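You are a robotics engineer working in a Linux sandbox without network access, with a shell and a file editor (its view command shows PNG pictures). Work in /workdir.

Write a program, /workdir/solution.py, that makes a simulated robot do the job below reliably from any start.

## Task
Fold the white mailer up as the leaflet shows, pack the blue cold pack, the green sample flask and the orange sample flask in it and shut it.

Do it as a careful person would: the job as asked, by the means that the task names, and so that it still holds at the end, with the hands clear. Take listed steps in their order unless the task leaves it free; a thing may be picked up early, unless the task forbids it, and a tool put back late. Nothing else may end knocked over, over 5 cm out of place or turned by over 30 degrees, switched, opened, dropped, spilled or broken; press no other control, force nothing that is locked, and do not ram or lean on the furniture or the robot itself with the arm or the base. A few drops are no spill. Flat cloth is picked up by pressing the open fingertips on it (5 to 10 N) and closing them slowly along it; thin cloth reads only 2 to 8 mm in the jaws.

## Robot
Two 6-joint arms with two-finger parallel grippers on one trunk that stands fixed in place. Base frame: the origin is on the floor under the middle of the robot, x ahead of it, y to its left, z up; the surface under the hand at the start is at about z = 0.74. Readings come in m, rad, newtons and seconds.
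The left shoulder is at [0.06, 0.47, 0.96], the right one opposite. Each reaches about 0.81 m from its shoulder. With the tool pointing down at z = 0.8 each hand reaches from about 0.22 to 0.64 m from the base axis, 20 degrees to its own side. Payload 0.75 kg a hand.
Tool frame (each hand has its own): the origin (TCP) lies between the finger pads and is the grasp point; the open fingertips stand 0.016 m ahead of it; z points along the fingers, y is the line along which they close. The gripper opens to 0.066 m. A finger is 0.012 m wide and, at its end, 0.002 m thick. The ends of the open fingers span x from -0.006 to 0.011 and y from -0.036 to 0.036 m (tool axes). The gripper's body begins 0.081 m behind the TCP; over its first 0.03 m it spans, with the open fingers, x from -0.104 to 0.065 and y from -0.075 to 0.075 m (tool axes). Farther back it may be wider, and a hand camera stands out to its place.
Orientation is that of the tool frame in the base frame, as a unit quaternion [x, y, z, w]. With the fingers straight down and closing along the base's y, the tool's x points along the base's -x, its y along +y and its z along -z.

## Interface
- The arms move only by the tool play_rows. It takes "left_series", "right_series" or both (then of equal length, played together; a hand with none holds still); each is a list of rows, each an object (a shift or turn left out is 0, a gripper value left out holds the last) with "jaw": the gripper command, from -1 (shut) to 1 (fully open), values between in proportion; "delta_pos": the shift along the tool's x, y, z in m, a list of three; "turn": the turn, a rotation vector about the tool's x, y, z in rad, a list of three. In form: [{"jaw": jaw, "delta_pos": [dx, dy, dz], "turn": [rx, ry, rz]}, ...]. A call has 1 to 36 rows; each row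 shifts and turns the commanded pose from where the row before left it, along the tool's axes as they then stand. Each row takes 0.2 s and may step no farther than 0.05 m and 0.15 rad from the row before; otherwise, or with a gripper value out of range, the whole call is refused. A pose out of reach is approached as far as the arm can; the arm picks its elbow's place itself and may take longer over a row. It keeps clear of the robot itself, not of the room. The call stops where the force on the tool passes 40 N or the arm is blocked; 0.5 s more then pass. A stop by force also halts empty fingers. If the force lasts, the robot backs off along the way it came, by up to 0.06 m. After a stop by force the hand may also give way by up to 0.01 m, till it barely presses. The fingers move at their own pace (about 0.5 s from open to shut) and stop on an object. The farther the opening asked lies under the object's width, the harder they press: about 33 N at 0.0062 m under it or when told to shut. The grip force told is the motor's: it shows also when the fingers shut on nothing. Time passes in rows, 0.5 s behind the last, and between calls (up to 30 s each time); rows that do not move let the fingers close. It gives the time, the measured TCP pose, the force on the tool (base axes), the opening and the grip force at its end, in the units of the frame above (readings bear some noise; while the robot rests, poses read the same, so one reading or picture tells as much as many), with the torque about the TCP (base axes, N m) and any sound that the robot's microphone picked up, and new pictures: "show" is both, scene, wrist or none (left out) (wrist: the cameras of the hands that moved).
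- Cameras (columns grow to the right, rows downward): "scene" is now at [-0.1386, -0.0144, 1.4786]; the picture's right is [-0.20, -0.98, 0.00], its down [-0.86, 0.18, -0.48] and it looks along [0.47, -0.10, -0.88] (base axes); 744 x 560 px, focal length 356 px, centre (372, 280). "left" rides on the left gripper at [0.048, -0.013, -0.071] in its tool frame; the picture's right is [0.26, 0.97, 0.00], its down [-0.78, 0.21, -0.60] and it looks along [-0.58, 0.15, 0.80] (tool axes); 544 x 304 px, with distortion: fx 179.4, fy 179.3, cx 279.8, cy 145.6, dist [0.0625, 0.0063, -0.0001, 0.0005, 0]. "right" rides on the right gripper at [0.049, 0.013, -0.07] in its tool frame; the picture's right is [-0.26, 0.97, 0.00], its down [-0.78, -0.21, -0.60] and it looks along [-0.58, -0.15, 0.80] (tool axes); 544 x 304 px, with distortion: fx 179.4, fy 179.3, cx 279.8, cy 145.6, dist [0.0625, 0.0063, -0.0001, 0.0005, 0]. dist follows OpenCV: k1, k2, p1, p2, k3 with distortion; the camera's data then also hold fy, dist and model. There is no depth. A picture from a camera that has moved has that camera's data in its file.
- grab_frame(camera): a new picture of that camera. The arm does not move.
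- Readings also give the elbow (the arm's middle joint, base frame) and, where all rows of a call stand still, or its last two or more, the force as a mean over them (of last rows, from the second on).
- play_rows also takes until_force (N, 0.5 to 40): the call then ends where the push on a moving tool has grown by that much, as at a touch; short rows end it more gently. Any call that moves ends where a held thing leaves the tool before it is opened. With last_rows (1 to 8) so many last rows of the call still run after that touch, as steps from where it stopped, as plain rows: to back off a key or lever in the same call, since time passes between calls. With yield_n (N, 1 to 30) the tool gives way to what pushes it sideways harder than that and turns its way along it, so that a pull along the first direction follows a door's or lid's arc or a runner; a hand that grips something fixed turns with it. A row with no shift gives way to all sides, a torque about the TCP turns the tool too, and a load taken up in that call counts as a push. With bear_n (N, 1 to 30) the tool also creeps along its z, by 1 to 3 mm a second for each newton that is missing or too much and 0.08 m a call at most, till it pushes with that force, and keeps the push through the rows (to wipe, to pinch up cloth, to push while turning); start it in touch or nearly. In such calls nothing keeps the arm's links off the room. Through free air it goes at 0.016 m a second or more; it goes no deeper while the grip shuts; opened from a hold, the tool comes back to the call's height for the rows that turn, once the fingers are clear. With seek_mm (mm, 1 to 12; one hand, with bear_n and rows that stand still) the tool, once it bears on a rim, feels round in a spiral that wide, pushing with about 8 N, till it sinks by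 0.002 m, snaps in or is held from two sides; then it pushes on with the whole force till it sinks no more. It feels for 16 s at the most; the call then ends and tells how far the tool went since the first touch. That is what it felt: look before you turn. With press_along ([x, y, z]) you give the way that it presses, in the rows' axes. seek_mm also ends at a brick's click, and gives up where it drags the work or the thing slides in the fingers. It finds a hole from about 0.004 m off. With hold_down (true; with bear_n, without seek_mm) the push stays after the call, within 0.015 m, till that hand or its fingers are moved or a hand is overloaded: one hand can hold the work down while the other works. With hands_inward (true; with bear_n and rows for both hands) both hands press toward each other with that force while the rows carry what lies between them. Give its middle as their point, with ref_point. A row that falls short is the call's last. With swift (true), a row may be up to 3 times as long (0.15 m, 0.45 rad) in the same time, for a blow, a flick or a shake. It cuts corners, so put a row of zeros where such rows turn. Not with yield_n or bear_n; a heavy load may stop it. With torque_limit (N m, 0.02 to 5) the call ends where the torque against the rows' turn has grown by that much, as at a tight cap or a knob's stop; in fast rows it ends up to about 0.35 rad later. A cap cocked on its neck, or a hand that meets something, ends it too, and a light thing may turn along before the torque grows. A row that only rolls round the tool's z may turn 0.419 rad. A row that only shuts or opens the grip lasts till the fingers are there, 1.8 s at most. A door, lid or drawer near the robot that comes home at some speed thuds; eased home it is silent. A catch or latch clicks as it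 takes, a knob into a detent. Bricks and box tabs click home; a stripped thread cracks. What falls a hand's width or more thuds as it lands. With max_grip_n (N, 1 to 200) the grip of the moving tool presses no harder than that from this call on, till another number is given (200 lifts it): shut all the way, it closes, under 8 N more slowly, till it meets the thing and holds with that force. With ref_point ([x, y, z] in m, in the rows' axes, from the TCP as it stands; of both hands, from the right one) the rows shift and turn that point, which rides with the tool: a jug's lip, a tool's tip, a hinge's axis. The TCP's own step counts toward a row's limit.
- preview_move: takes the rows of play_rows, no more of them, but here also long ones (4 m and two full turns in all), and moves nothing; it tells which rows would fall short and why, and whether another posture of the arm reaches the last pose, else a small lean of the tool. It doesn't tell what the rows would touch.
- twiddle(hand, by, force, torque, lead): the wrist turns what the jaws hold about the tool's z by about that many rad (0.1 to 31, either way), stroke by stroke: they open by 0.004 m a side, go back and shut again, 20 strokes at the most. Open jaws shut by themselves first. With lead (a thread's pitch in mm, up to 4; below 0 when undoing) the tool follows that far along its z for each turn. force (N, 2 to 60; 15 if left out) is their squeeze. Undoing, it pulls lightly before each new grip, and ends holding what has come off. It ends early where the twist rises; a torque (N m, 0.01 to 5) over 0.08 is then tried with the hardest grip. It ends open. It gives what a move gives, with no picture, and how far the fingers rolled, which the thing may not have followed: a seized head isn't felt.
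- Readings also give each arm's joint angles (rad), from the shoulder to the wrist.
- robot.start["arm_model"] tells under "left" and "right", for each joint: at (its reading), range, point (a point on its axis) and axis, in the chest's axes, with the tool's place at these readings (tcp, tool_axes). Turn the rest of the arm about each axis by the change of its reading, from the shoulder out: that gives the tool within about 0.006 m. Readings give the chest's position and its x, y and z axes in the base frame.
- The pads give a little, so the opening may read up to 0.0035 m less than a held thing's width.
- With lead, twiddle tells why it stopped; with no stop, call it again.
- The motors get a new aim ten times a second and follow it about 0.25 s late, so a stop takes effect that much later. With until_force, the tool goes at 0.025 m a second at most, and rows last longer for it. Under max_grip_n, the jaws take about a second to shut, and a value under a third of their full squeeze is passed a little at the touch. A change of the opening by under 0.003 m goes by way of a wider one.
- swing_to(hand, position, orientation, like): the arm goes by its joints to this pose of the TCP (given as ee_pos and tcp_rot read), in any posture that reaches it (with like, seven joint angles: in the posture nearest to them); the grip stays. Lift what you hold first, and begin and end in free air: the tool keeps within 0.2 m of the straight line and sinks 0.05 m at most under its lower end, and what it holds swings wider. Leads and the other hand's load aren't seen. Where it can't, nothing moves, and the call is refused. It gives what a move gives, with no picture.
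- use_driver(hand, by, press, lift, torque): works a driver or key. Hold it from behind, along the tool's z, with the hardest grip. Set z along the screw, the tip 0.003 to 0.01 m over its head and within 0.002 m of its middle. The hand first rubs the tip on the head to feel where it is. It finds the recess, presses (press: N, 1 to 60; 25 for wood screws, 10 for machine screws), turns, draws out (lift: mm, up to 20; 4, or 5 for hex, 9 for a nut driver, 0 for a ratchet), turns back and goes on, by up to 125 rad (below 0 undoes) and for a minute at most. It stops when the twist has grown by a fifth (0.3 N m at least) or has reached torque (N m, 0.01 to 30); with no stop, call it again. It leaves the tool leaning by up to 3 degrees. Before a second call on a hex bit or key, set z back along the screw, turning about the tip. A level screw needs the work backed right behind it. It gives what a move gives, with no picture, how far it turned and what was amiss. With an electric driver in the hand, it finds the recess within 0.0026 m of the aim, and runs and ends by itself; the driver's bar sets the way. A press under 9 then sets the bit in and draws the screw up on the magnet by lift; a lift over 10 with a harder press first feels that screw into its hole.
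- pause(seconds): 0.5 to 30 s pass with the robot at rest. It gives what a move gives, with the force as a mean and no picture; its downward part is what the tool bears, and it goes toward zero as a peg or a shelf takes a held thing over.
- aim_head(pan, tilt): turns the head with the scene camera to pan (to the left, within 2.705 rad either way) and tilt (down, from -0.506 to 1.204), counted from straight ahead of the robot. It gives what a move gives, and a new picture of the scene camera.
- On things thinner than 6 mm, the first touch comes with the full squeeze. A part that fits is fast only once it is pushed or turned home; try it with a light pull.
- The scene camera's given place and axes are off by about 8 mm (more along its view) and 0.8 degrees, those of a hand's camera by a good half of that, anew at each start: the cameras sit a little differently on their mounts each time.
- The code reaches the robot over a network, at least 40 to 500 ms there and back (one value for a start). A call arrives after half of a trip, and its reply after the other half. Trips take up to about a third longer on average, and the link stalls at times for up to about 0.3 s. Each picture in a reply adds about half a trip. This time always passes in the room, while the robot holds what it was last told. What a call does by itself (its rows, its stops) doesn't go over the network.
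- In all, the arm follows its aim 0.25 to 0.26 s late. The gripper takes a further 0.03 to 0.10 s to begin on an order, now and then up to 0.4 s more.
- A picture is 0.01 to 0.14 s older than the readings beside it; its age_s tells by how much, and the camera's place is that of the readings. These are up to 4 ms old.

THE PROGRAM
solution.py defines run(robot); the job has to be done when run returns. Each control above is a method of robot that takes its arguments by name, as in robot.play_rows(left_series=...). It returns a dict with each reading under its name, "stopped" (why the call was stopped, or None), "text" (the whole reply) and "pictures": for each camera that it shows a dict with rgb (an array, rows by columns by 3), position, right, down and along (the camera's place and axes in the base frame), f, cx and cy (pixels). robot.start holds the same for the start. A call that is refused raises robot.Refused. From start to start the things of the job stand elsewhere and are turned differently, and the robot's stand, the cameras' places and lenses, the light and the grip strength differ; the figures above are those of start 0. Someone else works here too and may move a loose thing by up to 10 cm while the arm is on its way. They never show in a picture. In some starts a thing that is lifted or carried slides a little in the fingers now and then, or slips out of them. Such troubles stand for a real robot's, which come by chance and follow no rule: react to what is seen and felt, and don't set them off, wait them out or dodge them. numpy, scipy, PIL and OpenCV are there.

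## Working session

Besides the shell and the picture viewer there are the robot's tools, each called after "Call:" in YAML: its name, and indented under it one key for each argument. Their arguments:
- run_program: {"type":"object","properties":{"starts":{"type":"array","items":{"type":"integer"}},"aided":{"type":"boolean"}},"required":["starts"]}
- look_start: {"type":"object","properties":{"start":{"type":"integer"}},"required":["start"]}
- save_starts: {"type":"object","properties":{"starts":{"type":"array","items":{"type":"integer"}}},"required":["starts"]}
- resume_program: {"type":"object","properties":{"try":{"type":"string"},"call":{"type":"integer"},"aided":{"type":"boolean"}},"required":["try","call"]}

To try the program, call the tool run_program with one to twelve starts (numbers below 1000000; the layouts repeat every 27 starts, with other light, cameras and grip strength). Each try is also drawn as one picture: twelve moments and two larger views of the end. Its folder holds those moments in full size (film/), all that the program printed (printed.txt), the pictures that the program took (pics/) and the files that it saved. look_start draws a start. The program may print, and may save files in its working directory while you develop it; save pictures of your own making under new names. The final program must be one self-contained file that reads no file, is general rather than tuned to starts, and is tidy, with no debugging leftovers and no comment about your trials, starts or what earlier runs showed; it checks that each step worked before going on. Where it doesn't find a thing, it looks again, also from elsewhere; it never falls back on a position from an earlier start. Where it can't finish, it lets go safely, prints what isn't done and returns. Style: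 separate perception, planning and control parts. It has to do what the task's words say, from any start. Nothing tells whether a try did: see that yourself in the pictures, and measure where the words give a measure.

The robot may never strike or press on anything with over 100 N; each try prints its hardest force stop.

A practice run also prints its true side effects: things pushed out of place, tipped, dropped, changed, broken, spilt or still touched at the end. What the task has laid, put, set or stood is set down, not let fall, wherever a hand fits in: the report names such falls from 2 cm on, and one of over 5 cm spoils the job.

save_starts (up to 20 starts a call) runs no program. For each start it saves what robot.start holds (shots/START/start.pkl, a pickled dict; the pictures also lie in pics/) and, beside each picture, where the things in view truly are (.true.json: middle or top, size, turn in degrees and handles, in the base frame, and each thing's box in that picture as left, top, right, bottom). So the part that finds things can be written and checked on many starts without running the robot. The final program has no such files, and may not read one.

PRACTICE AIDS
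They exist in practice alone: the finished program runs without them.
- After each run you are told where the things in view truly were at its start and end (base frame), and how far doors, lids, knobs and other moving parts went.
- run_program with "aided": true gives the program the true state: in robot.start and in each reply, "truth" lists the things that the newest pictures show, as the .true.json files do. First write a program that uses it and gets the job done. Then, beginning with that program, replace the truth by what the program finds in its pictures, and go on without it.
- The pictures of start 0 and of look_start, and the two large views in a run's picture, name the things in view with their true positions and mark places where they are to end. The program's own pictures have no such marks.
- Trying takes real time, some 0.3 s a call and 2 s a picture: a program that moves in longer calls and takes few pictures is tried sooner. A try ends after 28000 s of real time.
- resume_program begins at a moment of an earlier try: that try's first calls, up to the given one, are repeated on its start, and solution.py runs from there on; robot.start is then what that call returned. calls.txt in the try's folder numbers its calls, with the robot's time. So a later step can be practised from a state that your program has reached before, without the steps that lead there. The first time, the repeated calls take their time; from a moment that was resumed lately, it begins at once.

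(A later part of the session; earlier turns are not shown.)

Call:
run_program:
  starts: [2033,2046,2047,2048,2049,2050,2051,2052,2053,2054,2055,2056]
  aided: true

```text
start 2033: the program ran to its end; ended at 798 s after 466 calls; force stops 0; side effects: none; picture: runs/125_start2033/film.png
truly, at the start (base frame, m): white mailer middle [0.316, -0.193, 0.741], turned -90.0 degrees; blue cold pack middle [0.401, 0.081, 0.748], turned -8.0 degrees; white mailer inside top [0.32, -0.193, 0.743], turned -90.0 degrees; green sample flask middle [0.533, 0.053, 0.749], turned -84.0 degrees; orange sample flask middle [0.6, -0.402, 0.749], turned -77.0 degrees; white mailer right outer wall middle [0.317, -0.324, 0.741], turned to -0.0 degrees (shut 90.0, open 0.0); white mailer right wall top middle [0.317, -0.365, 0.741], turned to 0.0 degrees (shut 90.0, open 0.0); white mailer right back ear middle [0.412, -0.309, 0.741], turned to 0.0 degrees (shut 90.0, open 0.0); white mailer right inner wall middle [0.318, -0.405, 0.741], turned to 0.0 degrees (shut 90.0, open 0.0); white mailer right front ear middle [0.222, -0.31, 0.741], turned to -0.0 degrees (shut 90.0, open 0.0); white mailer back wall middle [0.413, -0.192, 0.741], turned to -0.0 degrees (shut 90.0, open 0.0); white mailer front wall middle [0.22, -0.193, 0.741], turned to -0.0 degrees (shut 90.0, open 0.0); white mailer right lid wing middle [0.508, -0.302, 0.741], turned to 0.0 degrees (shut 90.0, open 0.0); white mailer left inner wall middle [0.315, 0.019, 0.741], turned to 0.0 degrees (shut 90.0, open 0.0); white mailer left wall top middle [0.315, -0.021, 0.741], turned to 0.0 degrees (shut 90.0, open 0.0); white mailer lid middle [0.508, -0.192, 0.741], turned to -0.0 degrees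 (shut 90.0, open 0.0)
truly, at the end (base frame, m): white mailer middle [0.352, -0.087, 0.741], turned -89.0 degrees; green sample flask middle [0.354, -0.055, 0.752], turned -1.0 degrees; yellow cream spout middle [0.291, 0.262, 0.76], turned -55.0 degrees; white mailer left wall top middle [0.35, 0.003, 0.816], turned to 90.7 degrees (shut 90.0, open 0.0); white mailer left outer wall middle [0.35, 0.006, 0.779], turned to 89.6 degrees (shut 90.0, open 0.0); milk tank middle [0.515, 0.245, 0.782], turned -90.0 degrees; white mailer right wall top middle [0.353, -0.177, 0.817], turned to 89.6 degrees (shut 90.0, open 0.0); orange float middle [0.325, 0.415, 0.75], turned -90.0 degrees; brass bowl nut middle [0.215, 0.4, 0.746], turned 180.0 degrees; white mailer right outer wall middle [0.353, -0.181, 0.779], turned to 89.6 degrees (shut 90.0, open 0.0); white mailer lid middle [0.353, -0.087, 0.814], turned to 91.8 degrees (shut 90.0, open 0.0); white mailer right inner wall middle [0.353, -0.174, 0.78], turned to 89.9 degrees (shut 90.0, open 0.0); white mailer right lid wing middle [0.355, -0.167, 0.786], turned to 94.4 degrees (shut 90.0, open 0.0); blue float chamber middle [0.47, 0.415, 0.758], turned -90.0 degrees; white mailer tuck flap middle [0.296, -0.088, 0.778], turned to 87.7 degrees (shut 90.0, open 0.0); white mailer front wall middle [0.289, -0.088, 0.779], turned to 84.3 degrees (shut 90.0, open 0.0)
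truly, parts that move: white mailer right outer wall turns from 90 (shut) to 0 (open) degrees: -0 at the start, -0.8 to 90.3 on the way, 89.6 at the end; white mailer right wall top turns from 90 (shut) to 0 (open) degrees: 0 at the start, -0.2 to 96 on the way, 89.6 at the end; white mailer right back ear turns from 90 (shut) to 0 (open) degrees: 0 at the start, -68.6 to 152.2 on the way, 89.5 at the end; white mailer right inner wall turns from 90 (shut) to 0 (open) degrees: 0 at the start, -0.2 to 111.1 on the way, 89.9 at the end; white mailer right front ear turns from 90 (shut) to 0 (open) degrees: -0 at the start, -0 to 146.1 on the way, 89.5 at the end; white mailer back wall turns from 90 (shut) to 0 (open) degrees: -0 at the start, -0.7 to 160.1 on the way, 90.5 at the end; white mailer front wall turns from 90 (shut) to 0 (open) degrees: -0 at the start, -0 to 91.4 on the way, 84.3 at the end; white mailer right lid wing turns from 90 (shut) to 0 (open) degrees: 0 at the start, -8.6 to 172 on the way, 94.4 at the end

start 2046: the program ran to its end; ended at 687 s after 443 calls; force stops 0; side effects: none; picture: runs/125_start2046/film.png
truly, at the start (base frame, m): white mailer middle [0.274, -0.229, 0.741], turned -94.0 degrees; blue cold pack middle [0.361, 0.088, 0.748], turned -22.0 degrees; white mailer inside top [0.278, -0.229, 0.743], turned -94.0 degrees; green sample flask middle [0.532, 0.008, 0.749], turned -87.0 degrees; orange sample flask middle [0.411, -0.445, 0.749], turned -103.0 degrees; white mailer left inner wall middle [0.289, -0.017, 0.741], turned to 0.0 degrees (shut 90.0, open 0.0); white mailer left wall top middle [0.286, -0.057, 0.741], turned to 0.0 degrees (shut 90.0, open 0.0); white mailer left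 outer wall middle [0.283, -0.098, 0.741], turned to -0.0 degrees (shut 90.0, open 0.0); white mailer right back ear middle [0.36, -0.352, 0.741], turned to 0.0 degrees (shut 90.0, open 0.0); white mailer left back ear middle [0.377, -0.119, 0.741], turned to 0.0 degrees (shut 90.0, open 0.0); white mailer right lid wing middle [0.456, -0.352, 0.741], turned to 0.0 degrees (shut 90.0, open 0.0); white mailer right wall top middle [0.261, -0.4, 0.741], turned to 0.0 degrees (shut 90.0, open 0.0); white mailer right outer wall middle [0.264, -0.359, 0.741], turned to -0.0 degrees (shut 90.0, open 0.0); white mailer right inner wall middle [0.258, -0.44, 0.741], turned to 0.0 degrees (shut 90.0, open 0.0); white mailer back wall middle [0.37, -0.236, 0.741], turned to -0.0 degrees (shut 90.0, open 0.0); white mailer left lid wing middle [0.472, -0.133, 0.741], turned to 0.0 degrees (shut 90.0, open 0.0)
truly, at the end (base frame, m): white mailer middle [0.359, -0.09, 0.741], turned -91.0 degrees; green sample flask middle [0.364, -0.058, 0.752], turned 0.0 degrees; orange sample flask middle [0.366, -0.111, 0.769], turned -2.0 degrees; yellow cream spout middle [0.291, 0.262, 0.76], turned -55.0 degrees; white mailer left wall top middle [0.361, 0.0, 0.816], turned to 92.5 degrees (shut 90.0, open 0.0); white mailer left outer wall middle [0.361, 0.004, 0.779], turned to 89.6 degrees (shut 90.0, open 0.0); milk tank middle [0.515, 0.245, 0.782], turned -90.0 degrees; white mailer left inner wall middle [0.36, -0.004, 0.779], turned to 87.0 degrees (shut 90.0, open 0.0); white mailer left back ear middle [0.394, -0.001, 0.778], turned to 89.5 degrees (shut 90.0, open 0.0); white mailer right wall top middle [0.357, -0.18, 0.816], turned to 91.3 degrees (shut 90.0, open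 0.0); orange float middle [0.325, 0.415, 0.75], turned -90.0 degrees; brass bowl nut middle [0.215, 0.4, 0.746], turned -180.0 degrees; white mailer right outer wall middle [0.357, -0.184, 0.779], turned to 89.6 degrees (shut 90.0, open 0.0); white mailer lid middle [0.361, -0.09, 0.814], turned to 93.1 degrees (shut 90.0, open 0.0); white mailer right inner wall middle [0.357, -0.176, 0.779], turned to 88.1 degrees (shut 90.0, open 0.0); white mailer right lid wing middle [0.361, -0.17, 0.786], turned to 93.7 degrees (shut 90.0, open 0.0)
truly, parts that move: white mailer left inner wall turns from 90 (shut) to 0 (open) degrees: 0 at the start, 0 to 110.2 on the way, 87 at the end; white mailer left wall top turns from 90 (shut) to 0 (open) degrees: 0 at the start, -0.8 to 98.1 on the way, 92.5 at the end; white mailer left outer wall turns from 90 (shut) to 0 (open) degrees: -0 at the start, -0.8 to 90.4 on the way, 89.6 at the end; white mailer right back ear turns from 90 (shut) to 0 (open) degrees: 0 at the start, -65.7 to 154 on the way, 89.5 at the end; white mailer left back ear turns from 90 (shut) to 0 (open) degrees: 0 at the start, -65.7 to 135.3 on the way, 89.5 at the end; white mailer right lid wing turns from 90 (shut) to 0 (open) degrees: 0 at the start, -8.2 to 172 on the way, 93.7 at the end; white mailer right wall top turns from 90 (shut) to 0 (open) degrees: 0 at the start, -0.7 to 93.9 on the way, 91.3 at the end; white mailer right outer wall turns from 90 (shut) to 0 (open) degrees: -0 at the start, -0.7 to 90.3 on the way, 89.6 at the end

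start 2047: the program ran to its end; ended at 911 s after 459 calls; force stops 0; side effects: none; picture: runs/125_start2047/film.png
truly, at the start (base frame, m): white mailer middle [0.264, -0.199, 0.741], turned -101.0 degrees; blue cold pack middle [0.396, 0.098, 0.748], turned -4.0 degrees; white mailer inside top [0.268, -0.2, 0.743], turned -101.0 degrees; green sample flask middle [0.589, -0.066, 0.749], turned -67.0 degrees; orange sample flask middle [0.576, -0.46, 0.749], turned -132.0 degrees; white mailer left inner wall middle [0.304, 0.009, 0.741], turned to 0.0 degrees (shut 90.0, open 0.0); white mailer left wall top middle [0.296, -0.03, 0.741], turned to 0.0 degrees (shut 90.0, open 0.0); white mailer left outer wall middle [0.289, -0.07, 0.741], turned to -0.0 degrees (shut 90.0, open 0.0); white mailer left front ear middle [0.192, -0.067, 0.741], turned to -0.0 degrees (shut 90.0, open 0.0); white mailer left back ear middle [0.379, -0.103, 0.741], turned to 0.0 degrees (shut 90.0, open 0.0); white mailer left lid wing middle [0.472, -0.127, 0.741], turned to 0.0 degrees (shut 90.0, open 0.0); white mailer back wall middle [0.359, -0.217, 0.741], turned to -0.0 degrees (shut 90.0, open 0.0); white mailer right lid wing middle [0.431, -0.343, 0.741], turned to 0.0 degrees (shut 90.0, open 0.0); white mailer right back ear middle [0.335, -0.331, 0.741], turned to 0.0 degrees (shut 90.0, open 0.0); yellow cream spout middle [0.291, 0.262, 0.76], turned -55.0 degrees; white mailer right wall top middle [0.231, -0.368, 0.741], turned to 0.0 degrees (shut 90.0, open 0.0)
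truly, at the end (base frame, m): white mailer middle [0.367, -0.084, 0.741], turned -92.0 degrees; blue cold pack middle [0.367, -0.116, 0.751], turned -2.0 degrees; green sample flask middle [0.37, -0.052, 0.752], turned -2.0 degrees; yellow cream spout middle [0.291, 0.262, 0.76], turned -55.0 degrees; white mailer left wall top middle [0.369, 0.006, 0.816], turned to 91.9 degrees (shut 90.0, open 0.0); milk tank middle [0.515, 0.245, 0.782], turned -90.0 degrees; white mailer left outer wall middle [0.369, 0.009, 0.779], turned to 89.6 degrees (shut 90.0, open 0.0); white mailer left inner wall middle [0.369, 0.002, 0.779], turned to 87.6 degrees (shut 90.0, open 0.0); white mailer right wall top middle [0.364, -0.175, 0.816], turned to 90.6 degrees (shut 90.0, open 0.0); orange float middle [0.325, 0.415, 0.75], turned -90.0 degrees; brass bowl nut middle [0.215, 0.4, 0.746], turned 180.0 degrees; white mailer right outer wall middle [0.364, -0.178, 0.779], turned to 89.6 degrees (shut 90.0, open 0.0); white mailer lid middle [0.369, -0.085, 0.814], turned to 93.0 degrees (shut 90.0, open 0.0); white mailer right inner wall middle [0.364, -0.171, 0.779], turned to 88.9 degrees (shut 90.0, open 0.0); white mailer right lid wing middle [0.368, -0.164, 0.786], turned to 95.9 degrees (shut 90.0, open 0.0); blue float chamber middle [0.47, 0.415, 0.758], turned -90.0 degrees
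truly, parts that move: white mailer left inner wall turns from 90 (shut) to 0 (open) degrees: 0 at the start, 0 to 110.9 on the way, 87.6 at the end; white mailer left wall top turns from 90 (shut) to 0 (open) degrees: 0 at the start, -1.1 to 94.9 on the way, 91.9 at the end; white mailer left outer wall turns from 90 (shut) to 0 (open) degrees: -0 at the start, -0.4 to 90.3 on the way, 89.6 at the end; white mailer left front ear turns from 90 (shut) to 0 (open) degrees: -0 at the start, -0 to 156.4 on the way, 89.5 at the end; white mailer left back ear turns from 90 (shut) to 0 (open) degrees: 0 at the start, -72.2 to 140.4 on the way, 89.5 at the end; white mailer left lid wing turns from 90 (shut) to 0 (open) degrees: 0 at the start, -6.4 to 172 on the way, 95.9 at the end; white mailer back wall turns from 90 (shut) to 0 (open) degrees: -0 at the start, -1.1 to 161 on the way, 89.3 at the end; white mailer right lid wing turns from 90 (shut) to 0 (open) degrees: 0 at the start, 0 to 172 on the way, 95.9 at the end

start 2048: the program ran to its end; ended at 760 s after 471 calls; force stops 0; side effects: none; picture: runs/125_start2048/film.png
truly, at the start (base frame, m): white mailer middle [0.294, -0.217, 0.741], turned -101.0 degrees; blue cold pack middle [0.387, 0.08, 0.748], turned -4.0 degrees; white mailer inside top [0.298, -0.218, 0.743], turned -101.0 degrees; green sample flask middle [0.564, 0.018, 0.749], turned -99.0 degrees; orange sample flask middle [0.559, -0.441, 0.749], turned -111.0 degrees; white mailer left inner wall middle [0.335, -0.009, 0.741], turned to 0.0 degrees (shut 90.0, open 0.0); white mailer left wall top middle [0.327, -0.048, 0.741], turned to 0.0 degrees (shut 90.0, open 0.0); white mailer left outer wall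 middle [0.319, -0.089, 0.741], turned to -0.0 degrees (shut 90.0, open 0.0); white mailer left front ear middle [0.223, -0.085, 0.741], turned to -0.0 degrees (shut 90.0, open 0.0); white mailer left back ear middle [0.41, -0.121, 0.741], turned to 0.0 degrees (shut 90.0, open 0.0); white mailer front wall middle [0.2, -0.199, 0.741], turned to -0.0 degrees (shut 90.0, open 0.0); white mailer back wall middle [0.389, -0.236, 0.741], turned to -0.0 degrees (shut 90.0, open 0.0); white mailer right back ear middle [0.366, -0.35, 0.741], turned to 0.0 degrees (shut 90.0, open 0.0); white mailer right lid wing middle [0.461, -0.362, 0.741], turned to 0.0 degrees (shut 90.0, open 0.0); white mailer left lid wing middle [0.503, -0.145, 0.741], turned to 0.0 degrees (shut 90.0, open 0.0); white mailer right inner wall middle [0.254, -0.425, 0.741], turned to 0.0 degrees (shut 90.0, open 0.0)
truly, at the end (base frame, m): white mailer middle [0.357, -0.084, 0.741], turned -92.0 degrees; green sample flask middle [0.356, -0.054, 0.752], turned -2.0 degrees; yellow cream spout middle [0.291, 0.262, 0.76], turned -55.0 degrees; white mailer left wall top middle [0.359, 0.006, 0.816], turned to 91.8 degrees (shut 90.0, open 0.0); white mailer left outer wall middle [0.359, 0.009, 0.779], turned to 89.6 degrees (shut 90.0, open 0.0); white mailer left inner wall middle [0.359, 0.002, 0.779], turned to 87.6 degrees (shut 90.0, open 0.0); milk tank middle [0.515, 0.245, 0.782], turned -90.0 degrees; white mailer right wall top middle [0.354, -0.174, 0.816], turned to 90.6 degrees (shut 90.0, open 0.0); orange float middle [0.325, 0.415, 0.75], turned -90.0 degrees; brass bowl nut middle [0.215, 0.4, 0.746], turned 180.0 degrees; white mailer lid middle [0.36, -0.084, 0.814], turned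 to 93.4 degrees (shut 90.0, open 0.0); white mailer right outer wall middle [0.354, -0.178, 0.779], turned to 89.6 degrees (shut 90.0, open 0.0); white mailer right inner wall middle [0.354, -0.17, 0.779], turned to 88.9 degrees (shut 90.0, open 0.0); white mailer right lid wing middle [0.359, -0.164, 0.786], turned to 93.7 degrees (shut 90.0, open 0.0); white mailer front wall middle [0.294, -0.082, 0.779], turned to 84.5 degrees (shut 90.0, open 0.0); white mailer tuck flap middle [0.302, -0.083, 0.778], turned to 86.0 degrees (shut 90.0, open 0.0)
truly, parts that move: white mailer left inner wall turns from 90 (shut) to 0 (open) degrees: 0 at the start, -0.2 to 110.3 on the way, 87.6 at the end; white mailer left wall top turns from 90 (shut) to 0 (open) degrees: 0 at the start, -0.5 to 97.9 on the way, 91.8 at the end; white mailer left outer wall turns from 90 (shut) to 0 (open) degrees: -0 at the start, -0.6 to 90.3 on the way, 89.6 at the end; white mailer left front ear turns from 90 (shut) to 0 (open) degrees: -0 at the start, -0 to 153.8 on the way, 89.5 at the end; white mailer left back ear turns from 90 (shut) to 0 (open) degrees: 0 at the start, -72.4 to 139 on the way, 89.5 at the end; white mailer front wall turns from 90 (shut) to 0 (open) degrees: -0 at the start, -0 to 91.8 on the way, 84.5 at the end; white mailer back wall turns from 90 (shut) to 0 (open) degrees: -0 at the start, -1.1 to 161.2 on the way, 88.9 at the end; white mailer right back ear turns from 90 (shut) to 0 (open) degrees: 0 at the start, -72.4 to 155.6 on the way, 89.5 at the end

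start 2049: the program ran to its end; ended at 712 s after 445 calls; force stops 0; side effects: none; picture: runs/125_start2049/film.png
truly, at the start (base frame, m): white mailer middle [0.263, -0.211, 0.741], turned -85.0 degrees; blue cold pack middle [0.421, 0.094, 0.748], turned 29.0 degrees; white mailer inside top [0.267, -0.211, 0.743], turned -85.0 degrees; green sample flask middle [0.611, -0.045, 0.749], turned -76.0 degrees; orange sample flask middle [0.421, -0.44, 0.749], turned -63.0 degrees; white mailer left wall top middle [0.248, -0.04, 0.741], turned to 0.0 degrees (shut 90.0, open 0.0); white mailer left inner wall middle [0.245, 0.0, 0.741], turned to 0.0 degrees (shut 90.0, open 0.0); white mailer left outer wall middle [0.252, -0.081, 0.741], turned to -0.0 degrees (shut 90.0, open 0.0); white mailer left back ear middle [0.348, -0.087, 0.741], turned to 0.0 degrees (shut 90.0, open 0.0); white mailer left lid wing middle [0.444, -0.086, 0.741], turned to 0.0 degrees (shut 90.0, open 0.0); white mailer back wall middle [0.359, -0.203, 0.741], turned to -0.0 degrees (shut 90.0, open 0.0); white mailer lid middle [0.454, -0.195, 0.741], turned to -0.0 degrees (shut 90.0, open 0.0); white mailer right wall top middle [0.277, -0.383, 0.741], turned to 0.0 degrees (shut 90.0, open 0.0); white mailer right inner wall middle [0.281, -0.423, 0.741], turned to 0.0 degrees (shut 90.0, open 0.0); white mailer right back ear middle [0.367, -0.32, 0.741], turned to 0.0 degrees (shut 90.0, open 0.0); white mailer right outer wall middle [0.274, -0.342, 0.741], turned to -0.0 degrees (shut 90.0, open 0.0)
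truly, at the end (base frame, m): white mailer middle [0.362, -0.086, 0.741], turned -92.0 degrees; blue cold pack middle [0.359, -0.121, 0.751], turned -1.0 degrees; green sample flask middle [0.367, -0.056, 0.752], turned 0.0 degrees; orange sample flask middle [0.368, -0.109, 0.769], turned -1.0 degrees; yellow cream spout middle [0.291, 0.262, 0.76], turned -55.0 degrees; white mailer left wall top middle [0.364, 0.004, 0.816], turned to 92.6 degrees (shut 90.0, open 0.0); white mailer left outer wall middle [0.364, 0.008, 0.779], turned to 89.6 degrees (shut 90.0, open 0.0); milk tank middle [0.515, 0.245, 0.782], turned -90.0 degrees; white mailer left lid wing middle [0.366, -0.006, 0.786], turned to 93.8 degrees (shut 90.0, open 0.0); white mailer left inner wall middle [0.364, 0.001, 0.779], turned to 86.8 degrees (shut 90.0, open 0.0); white mailer left back ear middle [0.396, 0.003, 0.777], turned to 89.5 degrees (shut 90.0, open 0.0); white mailer right wall top middle [0.359, -0.176, 0.816], turned to 91.1 degrees (shut 90.0, open 0.0); orange float middle [0.325, 0.415, 0.75], turned -90.0 degrees; brass bowl nut middle [0.215, 0.4, 0.746], turned -180.0 degrees; white mailer right outer wall middle [0.359, -0.179, 0.779], turned to 89.6 degrees (shut 90.0, open 0.0); white mailer right back ear middle [0.391, -0.177, 0.777], turned to 89.5 degrees (shut 90.0, open 0.0)
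truly, parts that move: white mailer left wall top turns from 90 (shut) to 0 (open) degrees: 0 at the start, -0.7 to 98.1 on the way, 92.6 at the end; white mailer left inner wall turns from 90 (shut) to 0 (open) degrees: 0 at the start, -0.6 to 110.3 on the way, 86.8 at the end; white mailer left outer wall turns from 90 (shut) to 0 (open) degrees: -0 at the start, -0.4 to 90.3 on the way, 89.6 at the end; white mailer left back ear turns from 90 (shut) to 0 (open) degrees: 0 at the start, -71.3 to 137.8 on the way, 89.5 at the end; white mailer left lid wing turns from 90 (shut) to 0 (open) degrees: 0 at the start, -10.6 to 172 on the way, 93.8 at the end; white mailer back wall turns from 90 (shut) to 0 (open) degrees: -0 at the start, -1.1 to 160.9 on the way, 91 at the end; white mailer lid turns from 90 (shut) to 0 (open) degrees: -0 at the start, -22.4 to 91.3 on the way, 91.3 at the end; white mailer right wall top turns from 90 (shut) to 0 (open) degrees: 0 at the start, -0.3 to 95.2 on the way, 91.1 at the end

start 2050: the program ran to its end; ended at 707 s after 343 calls; force stops 0; side effects: none; picture: runs/125_start2050/film.png
truly, at the start (base frame, m): white mailer middle [0.281, -0.241, 0.741], turned -109.0 degrees; blue cold pack middle [0.377, 0.101, 0.748], turned 2.0 degrees; white mailer inside top [0.285, -0.243, 0.743], turned -109.0 degrees; green sample flask middle [0.468, -0.009, 0.749], turned -90.0 degrees; orange sample flask middle [0.555, -0.482, 0.749], turned -68.0 degrees; white mailer left inner wall middle [0.349, -0.041, 0.741], turned to 0.0 degrees (shut 90.0, open 0.0); white mailer right back ear middle [0.334, -0.382, 0.741], turned to 0.0 degrees (shut 90.0, open 0.0); white mailer left wall top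 middle [0.336, -0.079, 0.741], turned to 0.0 degrees (shut 90.0, open 0.0); white mailer right lid wing middle [0.426, -0.407, 0.741], turned to 0.0 degrees (shut 90.0, open 0.0); white mailer right wall top middle [0.226, -0.404, 0.741], turned to 0.0 degrees (shut 90.0, open 0.0); white mailer right outer wall middle [0.239, -0.365, 0.741], turned to -0.0 degrees (shut 90.0, open 0.0); white mailer left outer wall middle [0.323, -0.117, 0.741], turned to -0.0 degrees (shut 90.0, open 0.0); white mailer right inner wall middle [0.213, -0.442, 0.741], turned to 0.0 degrees (shut 90.0, open 0.0); white mailer left front ear middle [0.228, -0.101, 0.741], turned to -0.0 degrees (shut 90.0, open 0.0); white mailer left back ear middle [0.409, -0.162, 0.741], turned to 0.0 degrees (shut 90.0, open 0.0); white mailer back wall middle [0.372, -0.273, 0.741], turned to -0.0 degrees (shut 90.0, open 0.0)
truly, at the end (base frame, m): white mailer middle [0.32, -0.136, 0.741], turned -86.0 degrees; blue cold pack middle [0.419, 0.109, 0.748], turned 2.0 degrees; white mailer inside top [0.324, -0.136, 0.743], turned -86.0 degrees; green sample flask middle [0.469, -0.006, 0.749], turned -88.0 degrees; orange sample flask middle [0.474, -0.477, 0.749], turned -69.0 degrees; white mailer right lid wing middle [0.415, -0.24, 0.87], turned to -0.5 degrees (shut 90.0, open 0.0); yellow cream spout middle [0.291, 0.262, 0.76], turned -55.0 degrees; white mailer right inner wall middle [0.335, -0.348, 0.742], turned to 0.0 degrees (shut 90.0, open 0.0); white mailer left lid wing middle [0.399, -0.02, 0.87], turned to 0.4 degrees (shut 90.0, open 0.0); white mailer left wall top middle [0.31, 0.008, 0.8], turned to 25.0 degrees (shut 90.0, open 0.0); white mailer left inner wall middle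 [0.312, -0.021, 0.825], turned to 71.6 degrees (shut 90.0, open 0.0); white mailer right wall top middle [0.332, -0.307, 0.742], turned to -0.1 degrees (shut 90.0, open 0.0); milk tank middle [0.515, 0.245, 0.782], turned -90.0 degrees; white mailer right back ear middle [0.405, -0.244, 0.775], turned to -28.2 degrees (shut 90.0, open 0.0); white mailer right outer wall middle [0.329, -0.267, 0.742], turned to 0.0 degrees (shut 90.0, open 0.0); white mailer left outer wall middle [0.312, -0.018, 0.769], turned to 47.8 degrees (shut 90.0, open 0.0)
truly, parts that move: white mailer left inner wall turns from 90 (shut) to 0 (open) degrees: 0 at the start, -0.3 to 119 on the way, 71.6 at the end; white mailer right back ear turns from 90 (shut) to 0 (open) degrees: 0 at the start, -72.6 to 0.1 on the way, -28.2 at the end; white mailer left wall top turns from 90 (shut) to 0 (open) degrees: 0 at the start, -0.2 to 74.7 on the way, 25 at the end; white mailer right lid wing turns from 90 (shut) to 0 (open) degrees: 0 at the start, -10.9 to 4.5 on the way, -0.5 at the end; white mailer right wall top turns from 90 (shut) to 0 (open) degrees: 0 at the start, -0.4 to 0 on the way, -0.1 at the end; white mailer right outer wall turns from 90 (shut) to 0 (open) degrees: -0 at the start, -0.8 to 2.3 on the way, 0 at the end; white mailer left outer wall turns from 90 (shut) to 0 (open) degrees: -0 at the start, -0.5 to 90.4 on the way, 47.8 at the end; white mailer right inner wall turns from 90 (shut) to 0 (open) degrees: 0 at the start, -0.1 to 0.4 on the way, 0 at the end
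FAILED fold the left wall over its ears the left wall does not roll over

start 2051: the program ran to its end; ended at 722 s after 460 calls; force stops 0; side effects: none; picture: runs/125_start2051/film.png
truly, at the start (base frame, m): white mailer middle [0.32, -0.253, 0.741], turned -88.0 degrees; blue cold pack middle [0.36, 0.106, 0.748], turned 9.0 degrees; white mailer inside top [0.324, -0.252, 0.743], turned -88.0 degrees; green sample flask middle [0.436, -0.045, 0.749], turned -82.0 degrees; orange sample flask middle [0.555, -0.473, 0.749], turned -74.0 degrees; white mailer left inner wall middle [0.313, -0.041, 0.741], turned to 0.0 degrees (shut 90.0, open 0.0); white mailer left wall top middle [0.314, -0.081, 0.741], turned to 0.0 degrees (shut 90.0, open 0.0); white mailer left outer wall middle [0.316, -0.122, 0.741], turned to -0.0 degrees (shut 90.0, open 0.0); white mailer left front ear middle [0.221, -0.139, 0.741], turned to -0.0 degrees (shut 90.0, open 0.0); white mailer left back ear middle [0.411, -0.133, 0.741], turned to 0.0 degrees (shut 90.0, open 0.0); white mailer right inner wall middle [0.327, -0.465, 0.741], turned to 0.0 degrees (shut 90.0, open 0.0); white mailer right wall top middle [0.326, -0.424, 0.741], turned to 0.0 degrees (shut 90.0, open 0.0); white mailer right outer wall middle [0.324, -0.383, 0.741], turned to -0.0 degrees (shut 90.0, open 0.0); white mailer right back ear middle [0.419, -0.366, 0.741], turned to 0.0 degrees (shut 90.0, open 0.0); white mailer front wall middle [0.224, -0.256, 0.741], turned to -0.0 degrees (shut 90.0, open 0.0); white mailer left lid wing middle [0.507, -0.136, 0.741], turned to 0.0 degrees (shut 90.0, open 0.0)
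truly, at the end (base frame, m): white mailer middle [0.357, -0.082, 0.741], turned -92.0 degrees; white mailer inside top [0.361, -0.082, 0.743], turned -92.0 degrees; green sample flask middle [0.36, -0.052, 0.752], turned -4.0 degrees; yellow cream spout middle [0.291, 0.262, 0.76], turned -55.0 degrees; white mailer left wall top middle [0.36, 0.008, 0.816], turned to 92.7 degrees (shut 90.0, open 0.0); white mailer left outer wall middle [0.36, 0.012, 0.779], turned to 89.6 degrees (shut 90.0, open 0.0); white mailer left inner wall middle [0.36, 0.005, 0.779], turned to 86.8 degrees (shut 90.0, open 0.0); milk tank middle [0.515, 0.245, 0.782], turned -90.0 degrees; white mailer left back ear middle [0.394, 0.007, 0.778], turned to 89.5 degrees (shut 90.0, open 0.0); orange float middle [0.325, 0.415, 0.75], turned -90.0 degrees; white mailer right wall top middle [0.354, -0.172, 0.816], turned to 91.1 degrees (shut 90.0, open 0.0); brass bowl nut middle [0.215, 0.4, 0.746], turned -180.0 degrees; white mailer right outer wall middle [0.354, -0.175, 0.779], turned to 89.6 degrees (shut 90.0, open 0.0); white mailer lid middle [0.361, -0.082, 0.814], turned to 94.0 degrees (shut 90.0, open 0.0); white mailer right inner wall middle [0.354, -0.168, 0.779], turned to 88.3 degrees (shut 90.0, open 0.0); white mailer right lid wing middle [0.36, -0.162, 0.786], turned to 94.2 degrees (shut 90.0, open 0.0)
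truly, parts that move: white mailer left inner wall turns from 90 (shut) to 0 (open) degrees: 0 at the start, 0 to 110.9 on the way, 86.8 at the end; white mailer left wall top turns from 90 (shut) to 0 (open) degrees: 0 at the start, -0.9 to 94.2 on the way, 92.7 at the end; white mailer left outer wall turns from 90 (shut) to 0 (open) degrees: -0 at the start, -0.5 to 90.4 on the way, 89.6 at the end; white mailer left front ear turns from 90 (shut) to 0 (open) degrees: -0 at the start, -0 to 158.7 on the way, 89.5 at the end; white mailer left back ear turns from 90 (shut) to 0 (open) degrees: 0 at the start, -71.6 to 141.7 on the way, 89.5 at the end; white mailer right inner wall turns from 90 (shut) to 0 (open) degrees: 0 at the start, -0.2 to 110.5 on the way, 88.3 at the end; white mailer right wall top turns from 90 (shut) to 0 (open) degrees: 0 at the start, -0.3 to 96.4 on the way, 91.1 at the end; white mailer right outer wall turns from 90 (shut) to 0 (open) degrees: -0 at the start, -0 to 90.3 on the way, 89.6 at the end

start 2052: the program ran to its end; ended at 780 s after 482 calls; force stops 0; side effects: none; picture: runs/125_start2052/film.png
truly, at the start (base frame, m): white mailer middle [0.268, -0.194, 0.741], turned -103.0 degrees; blue cold pack middle [0.342, 0.099, 0.748], turned -10.0 degrees; white mailer inside top [0.272, -0.194, 0.743], turned -103.0 degrees; green sample flask middle [0.441, 0.018, 0.749], turned -83.0 degrees; orange sample flask middle [0.483, -0.438, 0.749], turned -77.0 degrees; white mailer right back ear middle [0.335, -0.328, 0.741], turned to 0.0 degrees (shut 90.0, open 0.0); white mailer right lid wing middle [0.43, -0.343, 0.741], turned to 0.0 degrees (shut 90.0, open 0.0); white mailer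 left inner wall middle [0.314, 0.013, 0.741], turned to 0.0 degrees (shut 90.0, open 0.0); white mailer back wall middle [0.362, -0.215, 0.741], turned to -0.0 degrees (shut 90.0, open 0.0); white mailer right outer wall middle [0.239, -0.321, 0.741], turned to -0.0 degrees (shut 90.0, open 0.0); white mailer left wall top middle [0.306, -0.026, 0.741], turned to 0.0 degrees (shut 90.0, open 0.0); white mailer lid middle [0.455, -0.235, 0.741], turned to -0.0 degrees (shut 90.0, open 0.0); white mailer right wall top middle [0.23, -0.361, 0.741], turned to 0.0 degrees (shut 90.0, open 0.0); white mailer left outer wall middle [0.297, -0.066, 0.741], turned to -0.0 degrees (shut 90.0, open 0.0); white mailer right inner wall middle [0.222, -0.4, 0.741], turned to 0.0 degrees (shut 90.0, open 0.0); white mailer left back ear middle [0.386, -0.101, 0.741], turned to 0.0 degrees (shut 90.0, open 0.0)
truly, at the end (base frame, m): white mailer middle [0.357, -0.083, 0.741], turned -91.0 degrees; white mailer inside top [0.361, -0.083, 0.743], turned -91.0 degrees; green sample flask middle [0.362, -0.051, 0.752], turned -1.0 degrees; yellow cream spout middle [0.291, 0.262, 0.76], turned -55.0 degrees; white mailer left wall top middle [0.359, 0.007, 0.816], turned to 92.6 degrees (shut 90.0, open 0.0); white mailer left outer wall middle [0.359, 0.011, 0.779], turned to 89.6 degrees (shut 90.0, open 0.0); white mailer left inner wall middle [0.359, 0.004, 0.779], turned to 86.8 degrees (shut 90.0, open 0.0); milk tank middle [0.515, 0.245, 0.782], turned -90.0 degrees; white mailer left back ear middle [0.393, 0.007, 0.779], turned to 89.5 degrees (shut 90.0, open 0.0); orange float middle [0.325, 0.415, 0.75], turned -90.0 degrees; white mailer right wall top middle [0.355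, -0.173, 0.816], turned to 91.6 degrees (shut 90.0, open 0.0); white mailer lid middle [0.361, -0.083, 0.814], turned to 94.4 degrees (shut 90.0, open 0.0); brass bowl nut middle [0.215, 0.4, 0.746], turned 180.0 degrees; white mailer right outer wall middle [0.355, -0.176, 0.779], turned to 89.6 degrees (shut 90.0, open 0.0); white mailer right inner wall middle [0.355, -0.169, 0.779], turned to 87.8 degrees (shut 90.0, open 0.0); white mailer right lid wing middle [0.361, -0.163, 0.786], turned to 94.0 degrees (shut 90.0, open 0.0)
truly, parts that move: white mailer right back ear turns from 90 (shut) to 0 (open) degrees: 0 at the start, -73.5 to 155.8 on the way, 89.5 at the end; white mailer right lid wing turns from 90 (shut) to 0 (open) degrees: 0 at the start, -9.2 to 172 on the way, 94 at the end; white mailer left inner wall turns from 90 (shut) to 0 (open) degrees: 0 at the start, 0 to 110.2 on the way, 86.8 at the end; white mailer back wall turns from 90 (shut) to 0 (open) degrees: -0 at the start, -1.1 to 161.5 on the way, 87.8 at the end; white mailer right outer wall turns from 90 (shut) to 0 (open) degrees: -0 at the start, -0.1 to 90.3 on the way, 89.6 at the end; white mailer left wall top turns from 90 (shut) to 0 (open) degrees: 0 at the start, -0.7 to 98 on the way, 92.6 at the end; white mailer lid turns from 90 (shut) to 0 (open) degrees: -0 at the start, -24.6 to 94.5 on the way, 94.4 at the end; white mailer right wall top turns from 90 (shut) to 0 (open) degrees: 0 at the start, -0.2 to 96.3 on the way, 91.6 at the end

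start 2053: the program ran to its end; ended at 743 s after 474 calls; force stops 0; side effects: none; picture: runs/125_start2053/film.png
truly, at the start (base frame, m): white mailer middle [0.264, -0.191, 0.741], turned -86.0 degrees; blue cold pack middle [0.332, 0.104, 0.748], turned 13.0 degrees; white mailer inside top [0.268, -0.191, 0.743], turned -86.0 degrees; green sample flask middle [0.582, 0.0, 0.749], turned -74.0 degrees; orange sample flask middle [0.471, -0.399, 0.749], turned -113.0 degrees; white mailer left wall top middle [0.251, -0.02, 0.741], turned to 0.0 degrees (shut 90.0, open 0.0); white mailer left inner wall middle [0.248, 0.02, 0.741], turned to 0.0 degrees (shut 90.0, open 0.0); white mailer left outer wall middle [0.254, -0.06, 0.741], turned to -0.0 degrees (shut 90.0, open 0.0); white mailer left back ear middle [0.35, -0.068, 0.741], turned to 0.0 degrees (shut 90.0, open 0.0); white mailer left lid wing middle [0.446, -0.067, 0.741], turned to 0.0 degrees (shut 90.0, open 0.0); white mailer right inner wall middle [0.28, -0.403, 0.741], turned to 0.0 degrees (shut 90.0, open 0.0); white mailer right back ear middle [0.368, -0.3, 0.741], turned to 0.0 degrees (shut 90.0, open 0.0); white mailer back wall middle [0.36, -0.184, 0.741], turned to -0.0 degrees (shut 90.0, open 0.0); white mailer right wall top middle [0.277, -0.362, 0.741], turned to 0.0 degrees (shut 90.0, open 0.0); white mailer right lid wing middle [0.463, -0.286, 0.741], turned to 0.0 degrees (shut 90.0, open 0.0); white mailer right outer wall middle [0.274, -0.322, 0.741], turned to -0.0 degrees (shut 90.0, open 0.0)
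truly, at the end (base frame, m): white mailer middle [0.355, -0.082, 0.741], turned -92.0 degrees; green sample flask middle [0.356, -0.05, 0.752], turned -2.0 degrees; yellow cream spout middle [0.291, 0.262, 0.76], turned -55.0 degrees; white mailer left wall top middle [0.357, 0.008, 0.816], turned to 92.6 degrees (shut 90.0, open 0.0); white mailer left outer wall middle [0.357, 0.012, 0.779], turned to 89.6 degrees (shut 90.0, open 0.0); white mailer left inner wall middle [0.357, 0.005, 0.779], turned to 86.8 degrees (shut 90.0, open 0.0); milk tank middle [0.515, 0.245, 0.782], turned -90.0 degrees; white mailer right wall top middle [0.352, -0.172, 0.816], turned to 90.7 degrees (shut 90.0, open 0.0); orange float middle [0.325, 0.415, 0.75], turned -90.0 degrees; brass bowl nut middle [0.215, 0.4, 0.746], turned 180.0 degrees; white mailer lid middle [0.36, -0.082, 0.814], turned to 95.3 degrees (shut 90.0, open 0.0); white mailer right outer wall middle [0.352, -0.175, 0.779], turned to 89.6 degrees (shut 90.0, open 0.0); white mailer right inner wall middle [0.352, -0.168, 0.779], turned to 88.8 degrees (shut 90.0, open 0.0); white mailer right lid wing middle [0.359, -0.162, 0.786], turned to 93.8 degrees (shut 90.0, open 0.0); white mailer tuck flap middle [0.301, -0.08, 0.778], turned to 83.9 degrees (shut 90.0, open 0.0); white mailer front wall middle [0.292, -0.08, 0.779], turned to 84.7 degrees (shut 90.0, open 0.0)
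truly, parts that move: white mailer left wall top turns from 90 (shut) to 0 (open) degrees: 0 at the start, -0.6 to 98.3 on the way, 92.6 at the end; white mailer left inner wall turns from 90 (shut) to 0 (open) degrees: 0 at the start, -0.7 to 110.1 on the way, 86.8 at the end; white mailer left outer wall turns from 90 (shut) to 0 (open) degrees: -0 at the start, -1.3 to 90.3 on the way, 89.6 at the end; white mailer left back ear turns from 90 (shut) to 0 (open) degrees: 0 at the start, -69.1 to 142.9 on the way, 89.5 at the end; white mailer left lid wing turns from 90 (shut) to 0 (open) degrees: 0 at the start, -9.5 to 172 on the way, 93.7 at the end; white mailer right inner wall turns from 90 (shut) to 0 (open) degrees: 0 at the start, -0.3 to 111.2 on the way, 88.8 at the end; white mailer right back ear turns from 90 (shut) to 0 (open) degrees: 0 at the start, -69.1 to 151.5 on the way, 89.5 at the end; white mailer back wall turns from 90 (shut) to 0 (open) degrees: -0 at the start, -0.5 to 160.2 on the way, 87 at the end

start 2054: the program ran to its end; ended at 671 s after 445 calls; force stops 0; side effects: none; picture: runs/125_start2054/film.png
truly, at the start (base frame, m): white mailer middle [0.281, -0.218, 0.741], turned -87.0 degrees; blue cold pack middle [0.355, 0.085, 0.748], turned -21.0 degrees; white mailer inside top [0.285, -0.218, 0.743], turned -87.0 degrees; green sample flask middle [0.485, 0.019, 0.749], turned -100.0 degrees; orange sample flask middle [0.426, -0.479, 0.749], turned -120.0 degrees; white mailer left inner wall middle [0.27, -0.006, 0.741], turned to 0.0 degrees (shut 90.0, open 0.0); white mailer left wall top middle [0.272, -0.046, 0.741], turned to 0.0 degrees (shut 90.0, open 0.0); white mailer left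 back ear middle [0.37, -0.097, 0.741], turned to 0.0 degrees (shut 90.0, open 0.0); white mailer left outer wall middle [0.274, -0.087, 0.741], turned to -0.0 degrees (shut 90.0, open 0.0); white mailer right inner wall middle [0.292, -0.43, 0.741], turned to 0.0 degrees (shut 90.0, open 0.0); white mailer left lid wing middle [0.466, -0.098, 0.741], turned to 0.0 degrees (shut 90.0, open 0.0); white mailer right wall top middle [0.29, -0.39, 0.741], turned to 0.0 degrees (shut 90.0, open 0.0); white mailer right back ear middle [0.382, -0.329, 0.741], turned to 0.0 degrees (shut 90.0, open 0.0); white mailer right outer wall middle [0.288, -0.349, 0.741], turned to -0.0 degrees (shut 90.0, open 0.0); white mailer right lid wing middle [0.478, -0.318, 0.741], turned to 0.0 degrees (shut 90.0, open 0.0); white mailer back wall middle [0.378, -0.213, 0.741], turned to -0.0 degrees (shut 90.0, open 0.0)
truly, at the end (base frame, m): white mailer middle [0.358, -0.086, 0.741], turned -91.0 degrees; white mailer inside top [0.362, -0.086, 0.743], turned -91.0 degrees; green sample flask middle [0.359, -0.056, 0.752], turned -2.0 degrees; orange sample flask middle [0.36, -0.112, 0.769], turned -1.0 degrees; yellow cream spout middle [0.291, 0.262, 0.76], turned -55.0 degrees; white mailer left wall top middle [0.359, 0.004, 0.817], turned to 89.7 degrees (shut 90.0, open 0.0); white mailer left outer wall middle [0.359, 0.007, 0.779], turned to 89.6 degrees (shut 90.0, open 0.0); white mailer left inner wall middle [0.359, 0.0, 0.78], turned to 89.8 degrees (shut 90.0, open 0.0); milk tank middle [0.515, 0.245, 0.782], turned -90.0 degrees; white mailer right wall top middle [0.356, -0.176, 0.817], turned to 88.3 degrees (shut 90.0, open 0.0); orange float middle [0.325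, 0.415, 0.75], turned -90.0 degrees; brass bowl nut middle [0.215, 0.4, 0.746], turned 180.0 degrees; white mailer lid middle [0.358, -0.086, 0.814], turned to 91.5 degrees (shut 90.0, open 0.0); white mailer right outer wall middle [0.356, -0.18, 0.779], turned to 89.6 degrees (shut 90.0, open 0.0); white mailer right inner wall middle [0.356, -0.173, 0.78], turned to 91.2 degrees (shut 90.0, open 0.0); white mailer right lid wing middle [0.359, -0.167, 0.786], turned to 93.4 degrees (shut 90.0, open 0.0)
truly, parts that move: white mailer left inner wall turns from 90 (shut) to 0 (open) degrees: 0 at the start, 0 to 110.2 on the way, 89.8 at the end; white mailer left wall top turns from 90 (shut) to 0 (open) degrees: 0 at the start, -1.3 to 94.9 on the way, 89.7 at the end; white mailer left back ear turns from 90 (shut) to 0 (open) degrees: 0 at the start, -70.9 to 136.5 on the way, 89.5 at the end; white mailer left outer wall turns from 90 (shut) to 0 (open) degrees: -0 at the start, -0.6 to 90.4 on the way, 89.6 at the end; white mailer right inner wall turns from 90 (shut) to 0 (open) degrees: 0 at the start, -0.2 to 110.1 on the way, 91.2 at the end; white mailer left lid wing turns from 90 (shut) to 0 (open) degrees: 0 at the start, -11.1 to 172 on the way, 93.3 at the end; white mailer right wall top turns from 90 (shut) to 0 (open) degrees: 0 at the start, -0.2 to 96.7 on the way, 88.3 at the end; white mailer right back ear turns from 90 (shut) to 0 (open) degrees: 0 at the start, -70.9 to 156.4 on the way, 89.5 at the end

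start 2055: the program ran to its end; ended at 686 s after 455 calls; force stops 0; side effects: none; picture: runs/125_start2055/film.png
truly, at the start (base frame, m): white mailer middle [0.251, -0.166, 0.741], turned -104.0 degrees; blue cold pack middle [0.414, 0.066, 0.748], turned -27.0 degrees; white mailer inside top [0.255, -0.167, 0.743], turned -104.0 degrees; green sample flask middle [0.525, 0.015, 0.749], turned -95.0 degrees; orange sample flask middle [0.567, -0.419, 0.749], turned -91.0 degrees; white mailer right back ear middle [0.315, -0.303, 0.741], turned to 0.0 degrees (shut 90.0, open 0.0); white mailer right lid wing middle [0.41, -0.32, 0.741], turned to 0.0 degrees (shut 90.0, open 0.0); white mailer right wall top middle [0.209, -0.333, 0.741], turned to 0.0 degrees (shut 90.0, open 0.0); white mailer left inner wall middle [0.303, 0.039, 0.741], turned to 0.0 degrees (shut 90.0, open 0.0); white mailer right inner wall middle [0.199, -0.372, 0.741], turned to 0.0 degrees (shut 90.0, open 0.0); white mailer right outer wall middle [0.219, -0.293, 0.741], turned to 0.0 degrees (shut 90.0, open 0.0); white mailer left wall top middle [0.293, 0.0, 0.741], turned to 0.0 degrees (shut 90.0, open 0.0); white mailer left outer wall middle [0.283, -0.039, 0.741], turned to 0.0 degrees (shut 90.0, open 0.0); white mailer left back ear middle [0.372, -0.077, 0.741], turned to 0.0 degrees (shut 90.0, open 0.0); white mailer back wall middle [0.345, -0.19, 0.741], turned to -0.0 degrees (shut 90.0, open 0.0); white mailer lid middle [0.437, -0.213, 0.741], turned to -0.0 degrees (shut 90.0, open 0.0)
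truly, at the end (base frame, m): white mailer middle [0.353, -0.085, 0.741], turned -92.0 degrees; green sample flask middle [0.356, -0.054, 0.752], turned -2.0 degrees; yellow cream spout middle [0.291, 0.262, 0.76], turned -55.0 degrees; white mailer left wall top middle [0.356, 0.005, 0.816], turned to 92.2 degrees (shut 90.0, open 0.0); white mailer left outer wall middle [0.356, 0.008, 0.779], turned to 89.6 degrees (shut 90.0, open 0.0); milk tank middle [0.515, 0.245, 0.782], turned -90.0 degrees; white mailer left inner wall middle [0.356, 0.001, 0.779], turned to 87.3 degrees (shut 90.0, open 0.0); white mailer left back ear middle [0.389, 0.004, 0.778], turned to 89.5 degrees (shut 90.0, open 0.0); orange float middle [0.325, 0.415, 0.75], turned -90.0 degrees; white mailer right wall top middle [0.349, -0.175, 0.817], turned to 89.8 degrees (shut 90.0, open 0.0); brass bowl nut middle [0.215, 0.4, 0.746], turned -180.0 degrees; white mailer lid middle [0.356, -0.085, 0.814], turned to 93.8 degrees (shut 90.0, open 0.0); white mailer right outer wall middle [0.349, -0.179, 0.779], turned to 89.6 degrees (shut 90.0, open 0.0); white mailer right inner wall middle [0.35, -0.172, 0.78], turned to 89.7 degrees (shut 90.0, open 0.0); white mailer right lid wing middle [0.355, -0.166, 0.786], turned to 93.0 degrees (shut 90.0, open 0.0); blue float chamber middle [0.47, 0.415, 0.758], turned -90.0 degrees
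truly, parts that move: white mailer right back ear turns from 90 (shut) to 0 (open) degrees: 0 at the start, -68 to 152.1 on the way, 89.5 at the end; white mailer right lid wing turns from 90 (shut) to 0 (open) degrees: 0 at the start, -1.3 to 172 on the way, 93 at the end; white mailer right wall top turns from 90 (shut) to 0 (open) degrees: 0 at the start, -0.2 to 95.8 on the way, 89.8 at the end; white mailer left inner wall turns from 90 (shut) to 0 (open) degrees: 0 at the start, 0 to 109.5 on the way, 87.3 at the end; white mailer right inner wall turns from 90 (shut) to 0 (open) degrees: 0 at the start, -0.2 to 110 on the way, 89.7 at the end; white mailer right outer wall turns from 90 (shut) to 0 (open) degrees: 0 at the start, 0 to 90.3 on the way, 89.6 at the end; white mailer left wall top turns from 90 (shut) to 0 (open) degrees: 0 at the start, -0.4 to 98.3 on the way, 92.2 at the end; white mailer left outer wall turns from 90 (shut) to 0 (open) degrees: 0 at the start, -0.9 to 90.4 on the way, 89.6 at the end

start 2056: the program ran to its end; ended at 787 s after 470 calls; force stops 0; side effects: none; picture: runs/125_start2056/film.png
truly, at the start (base frame, m): white mailer middle [0.281, -0.23, 0.741], turned -76.0 degrees; blue cold pack middle [0.406, 0.099, 0.748], turned -18.0 degrees; white mailer inside top [0.285, -0.229, 0.743], turned -76.0 degrees; green sample flask middle [0.523, 0.026, 0.749], turned -53.0 degrees; orange sample flask middle [0.431, -0.425, 0.749], turned -99.0 degrees; white mailer left inner wall middle [0.231, -0.024, 0.741], turned to 0.0 degrees (shut 90.0, open 0.0); white mailer left wall top middle [0.24, -0.063, 0.741], turned to 0.0 degrees (shut 90.0, open 0.0); white mailer left outer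 wall middle [0.25, -0.103, 0.741], turned to -0.0 degrees (shut 90.0, open 0.0); white mailer left back ear middle [0.346, -0.094, 0.741], turned to 0.0 degrees (shut 90.0, open 0.0); white mailer left lid wing middle [0.441, -0.077, 0.741], turned to 0.0 degrees (shut 90.0, open 0.0); white mailer back wall middle [0.375, -0.207, 0.741], turned to -0.0 degrees (shut 90.0, open 0.0); white mailer right inner wall middle [0.332, -0.436, 0.741], turned to 0.0 degrees (shut 90.0, open 0.0); white mailer right wall top middle [0.322, -0.397, 0.741], turned to 0.0 degrees (shut 90.0, open 0.0); white mailer right outer wall middle [0.312, -0.357, 0.741], turned to -0.0 degrees (shut 90.0, open 0.0); white mailer right back ear middle [0.401, -0.32, 0.741], turned to 0.0 degrees (shut 90.0, open 0.0); white mailer lid middle [0.467, -0.184, 0.741], turned to -0.0 degrees (shut 90.0, open 0.0)
truly, at the end (base frame, m): white mailer middle [0.354, -0.086, 0.741], turned -91.0 degrees; green sample flask middle [0.357, -0.052, 0.752], turned -2.0 degrees; yellow cream spout middle [0.291, 0.262, 0.76], turned -55.0 degrees; white mailer left wall top middle [0.355, 0.004, 0.816], turned to 92.0 degrees (shut 90.0, open 0.0); white mailer left outer wall middle [0.355, 0.008, 0.779], turned to 89.6 degrees (shut 90.0, open 0.0); white mailer left inner wall middle [0.355, 0.001, 0.779], turned to 87.4 degrees (shut 90.0, open 0.0); milk tank middle [0.515, 0.245, 0.782], turned -90.0 degrees; white mailer left back ear middle [0.388, 0.004, 0.778], turned to 89.5 degrees (shut 90.0, open 0.0); white mailer right wall top middle [0.352, -0.176, 0.816], turned to 90.8 degrees (shut 90.0, open 0.0); orange float middle [0.325, 0.415, 0.75], turned -90.0 degrees; brass bowl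 nut middle [0.215, 0.4, 0.746], turned 180.0 degrees; white mailer lid middle [0.355, -0.086, 0.814], turned to 92.5 degrees (shut 90.0, open 0.0); white mailer right outer wall middle [0.352, -0.179, 0.779], turned to 89.6 degrees (shut 90.0, open 0.0); white mailer right inner wall middle [0.352, -0.172, 0.779], turned to 88.7 degrees (shut 90.0, open 0.0); white mailer right lid wing middle [0.355, -0.166, 0.786], turned to 94.4 degrees (shut 90.0, open 0.0); blue float chamber middle [0.47, 0.415, 0.758], turned -90.0 degrees
truly, parts that move: white mailer left inner wall turns from 90 (shut) to 0 (open) degrees: 0 at the start, 0 to 111.3 on the way, 87.4 at the end; white mailer left wall top turns from 90 (shut) to 0 (open) degrees: 0 at the start, -0.5 to 97.6 on the way, 92 at the end; white mailer left outer wall turns from 90 (shut) to 0 (open) degrees: -0 at the start, -0.4 to 90.4 on the way, 89.6 at the end; white mailer left back ear turns from 90 (shut) to 0 (open) degrees: 0 at the start, -72.6 to 135.5 on the way, 89.5 at the end; white mailer left lid wing turns from 90 (shut) to 0 (open) degrees: 0 at the start, -10.2 to 172 on the way, 94.4 at the end; white mailer back wall turns from 90 (shut) to 0 (open) degrees: -0 at the start, -0.3 to 161.1 on the way, 89.8 at the end; white mailer right inner wall turns from 90 (shut) to 0 (open) degrees: 0 at the start, -0.1 to 110.5 on the way, 88.7 at the end; white mailer right wall top turns from 90 (shut) to 0 (open) degrees: 0 at the start, -0.2 to 96.4 on the way, 90.8 at the end
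```

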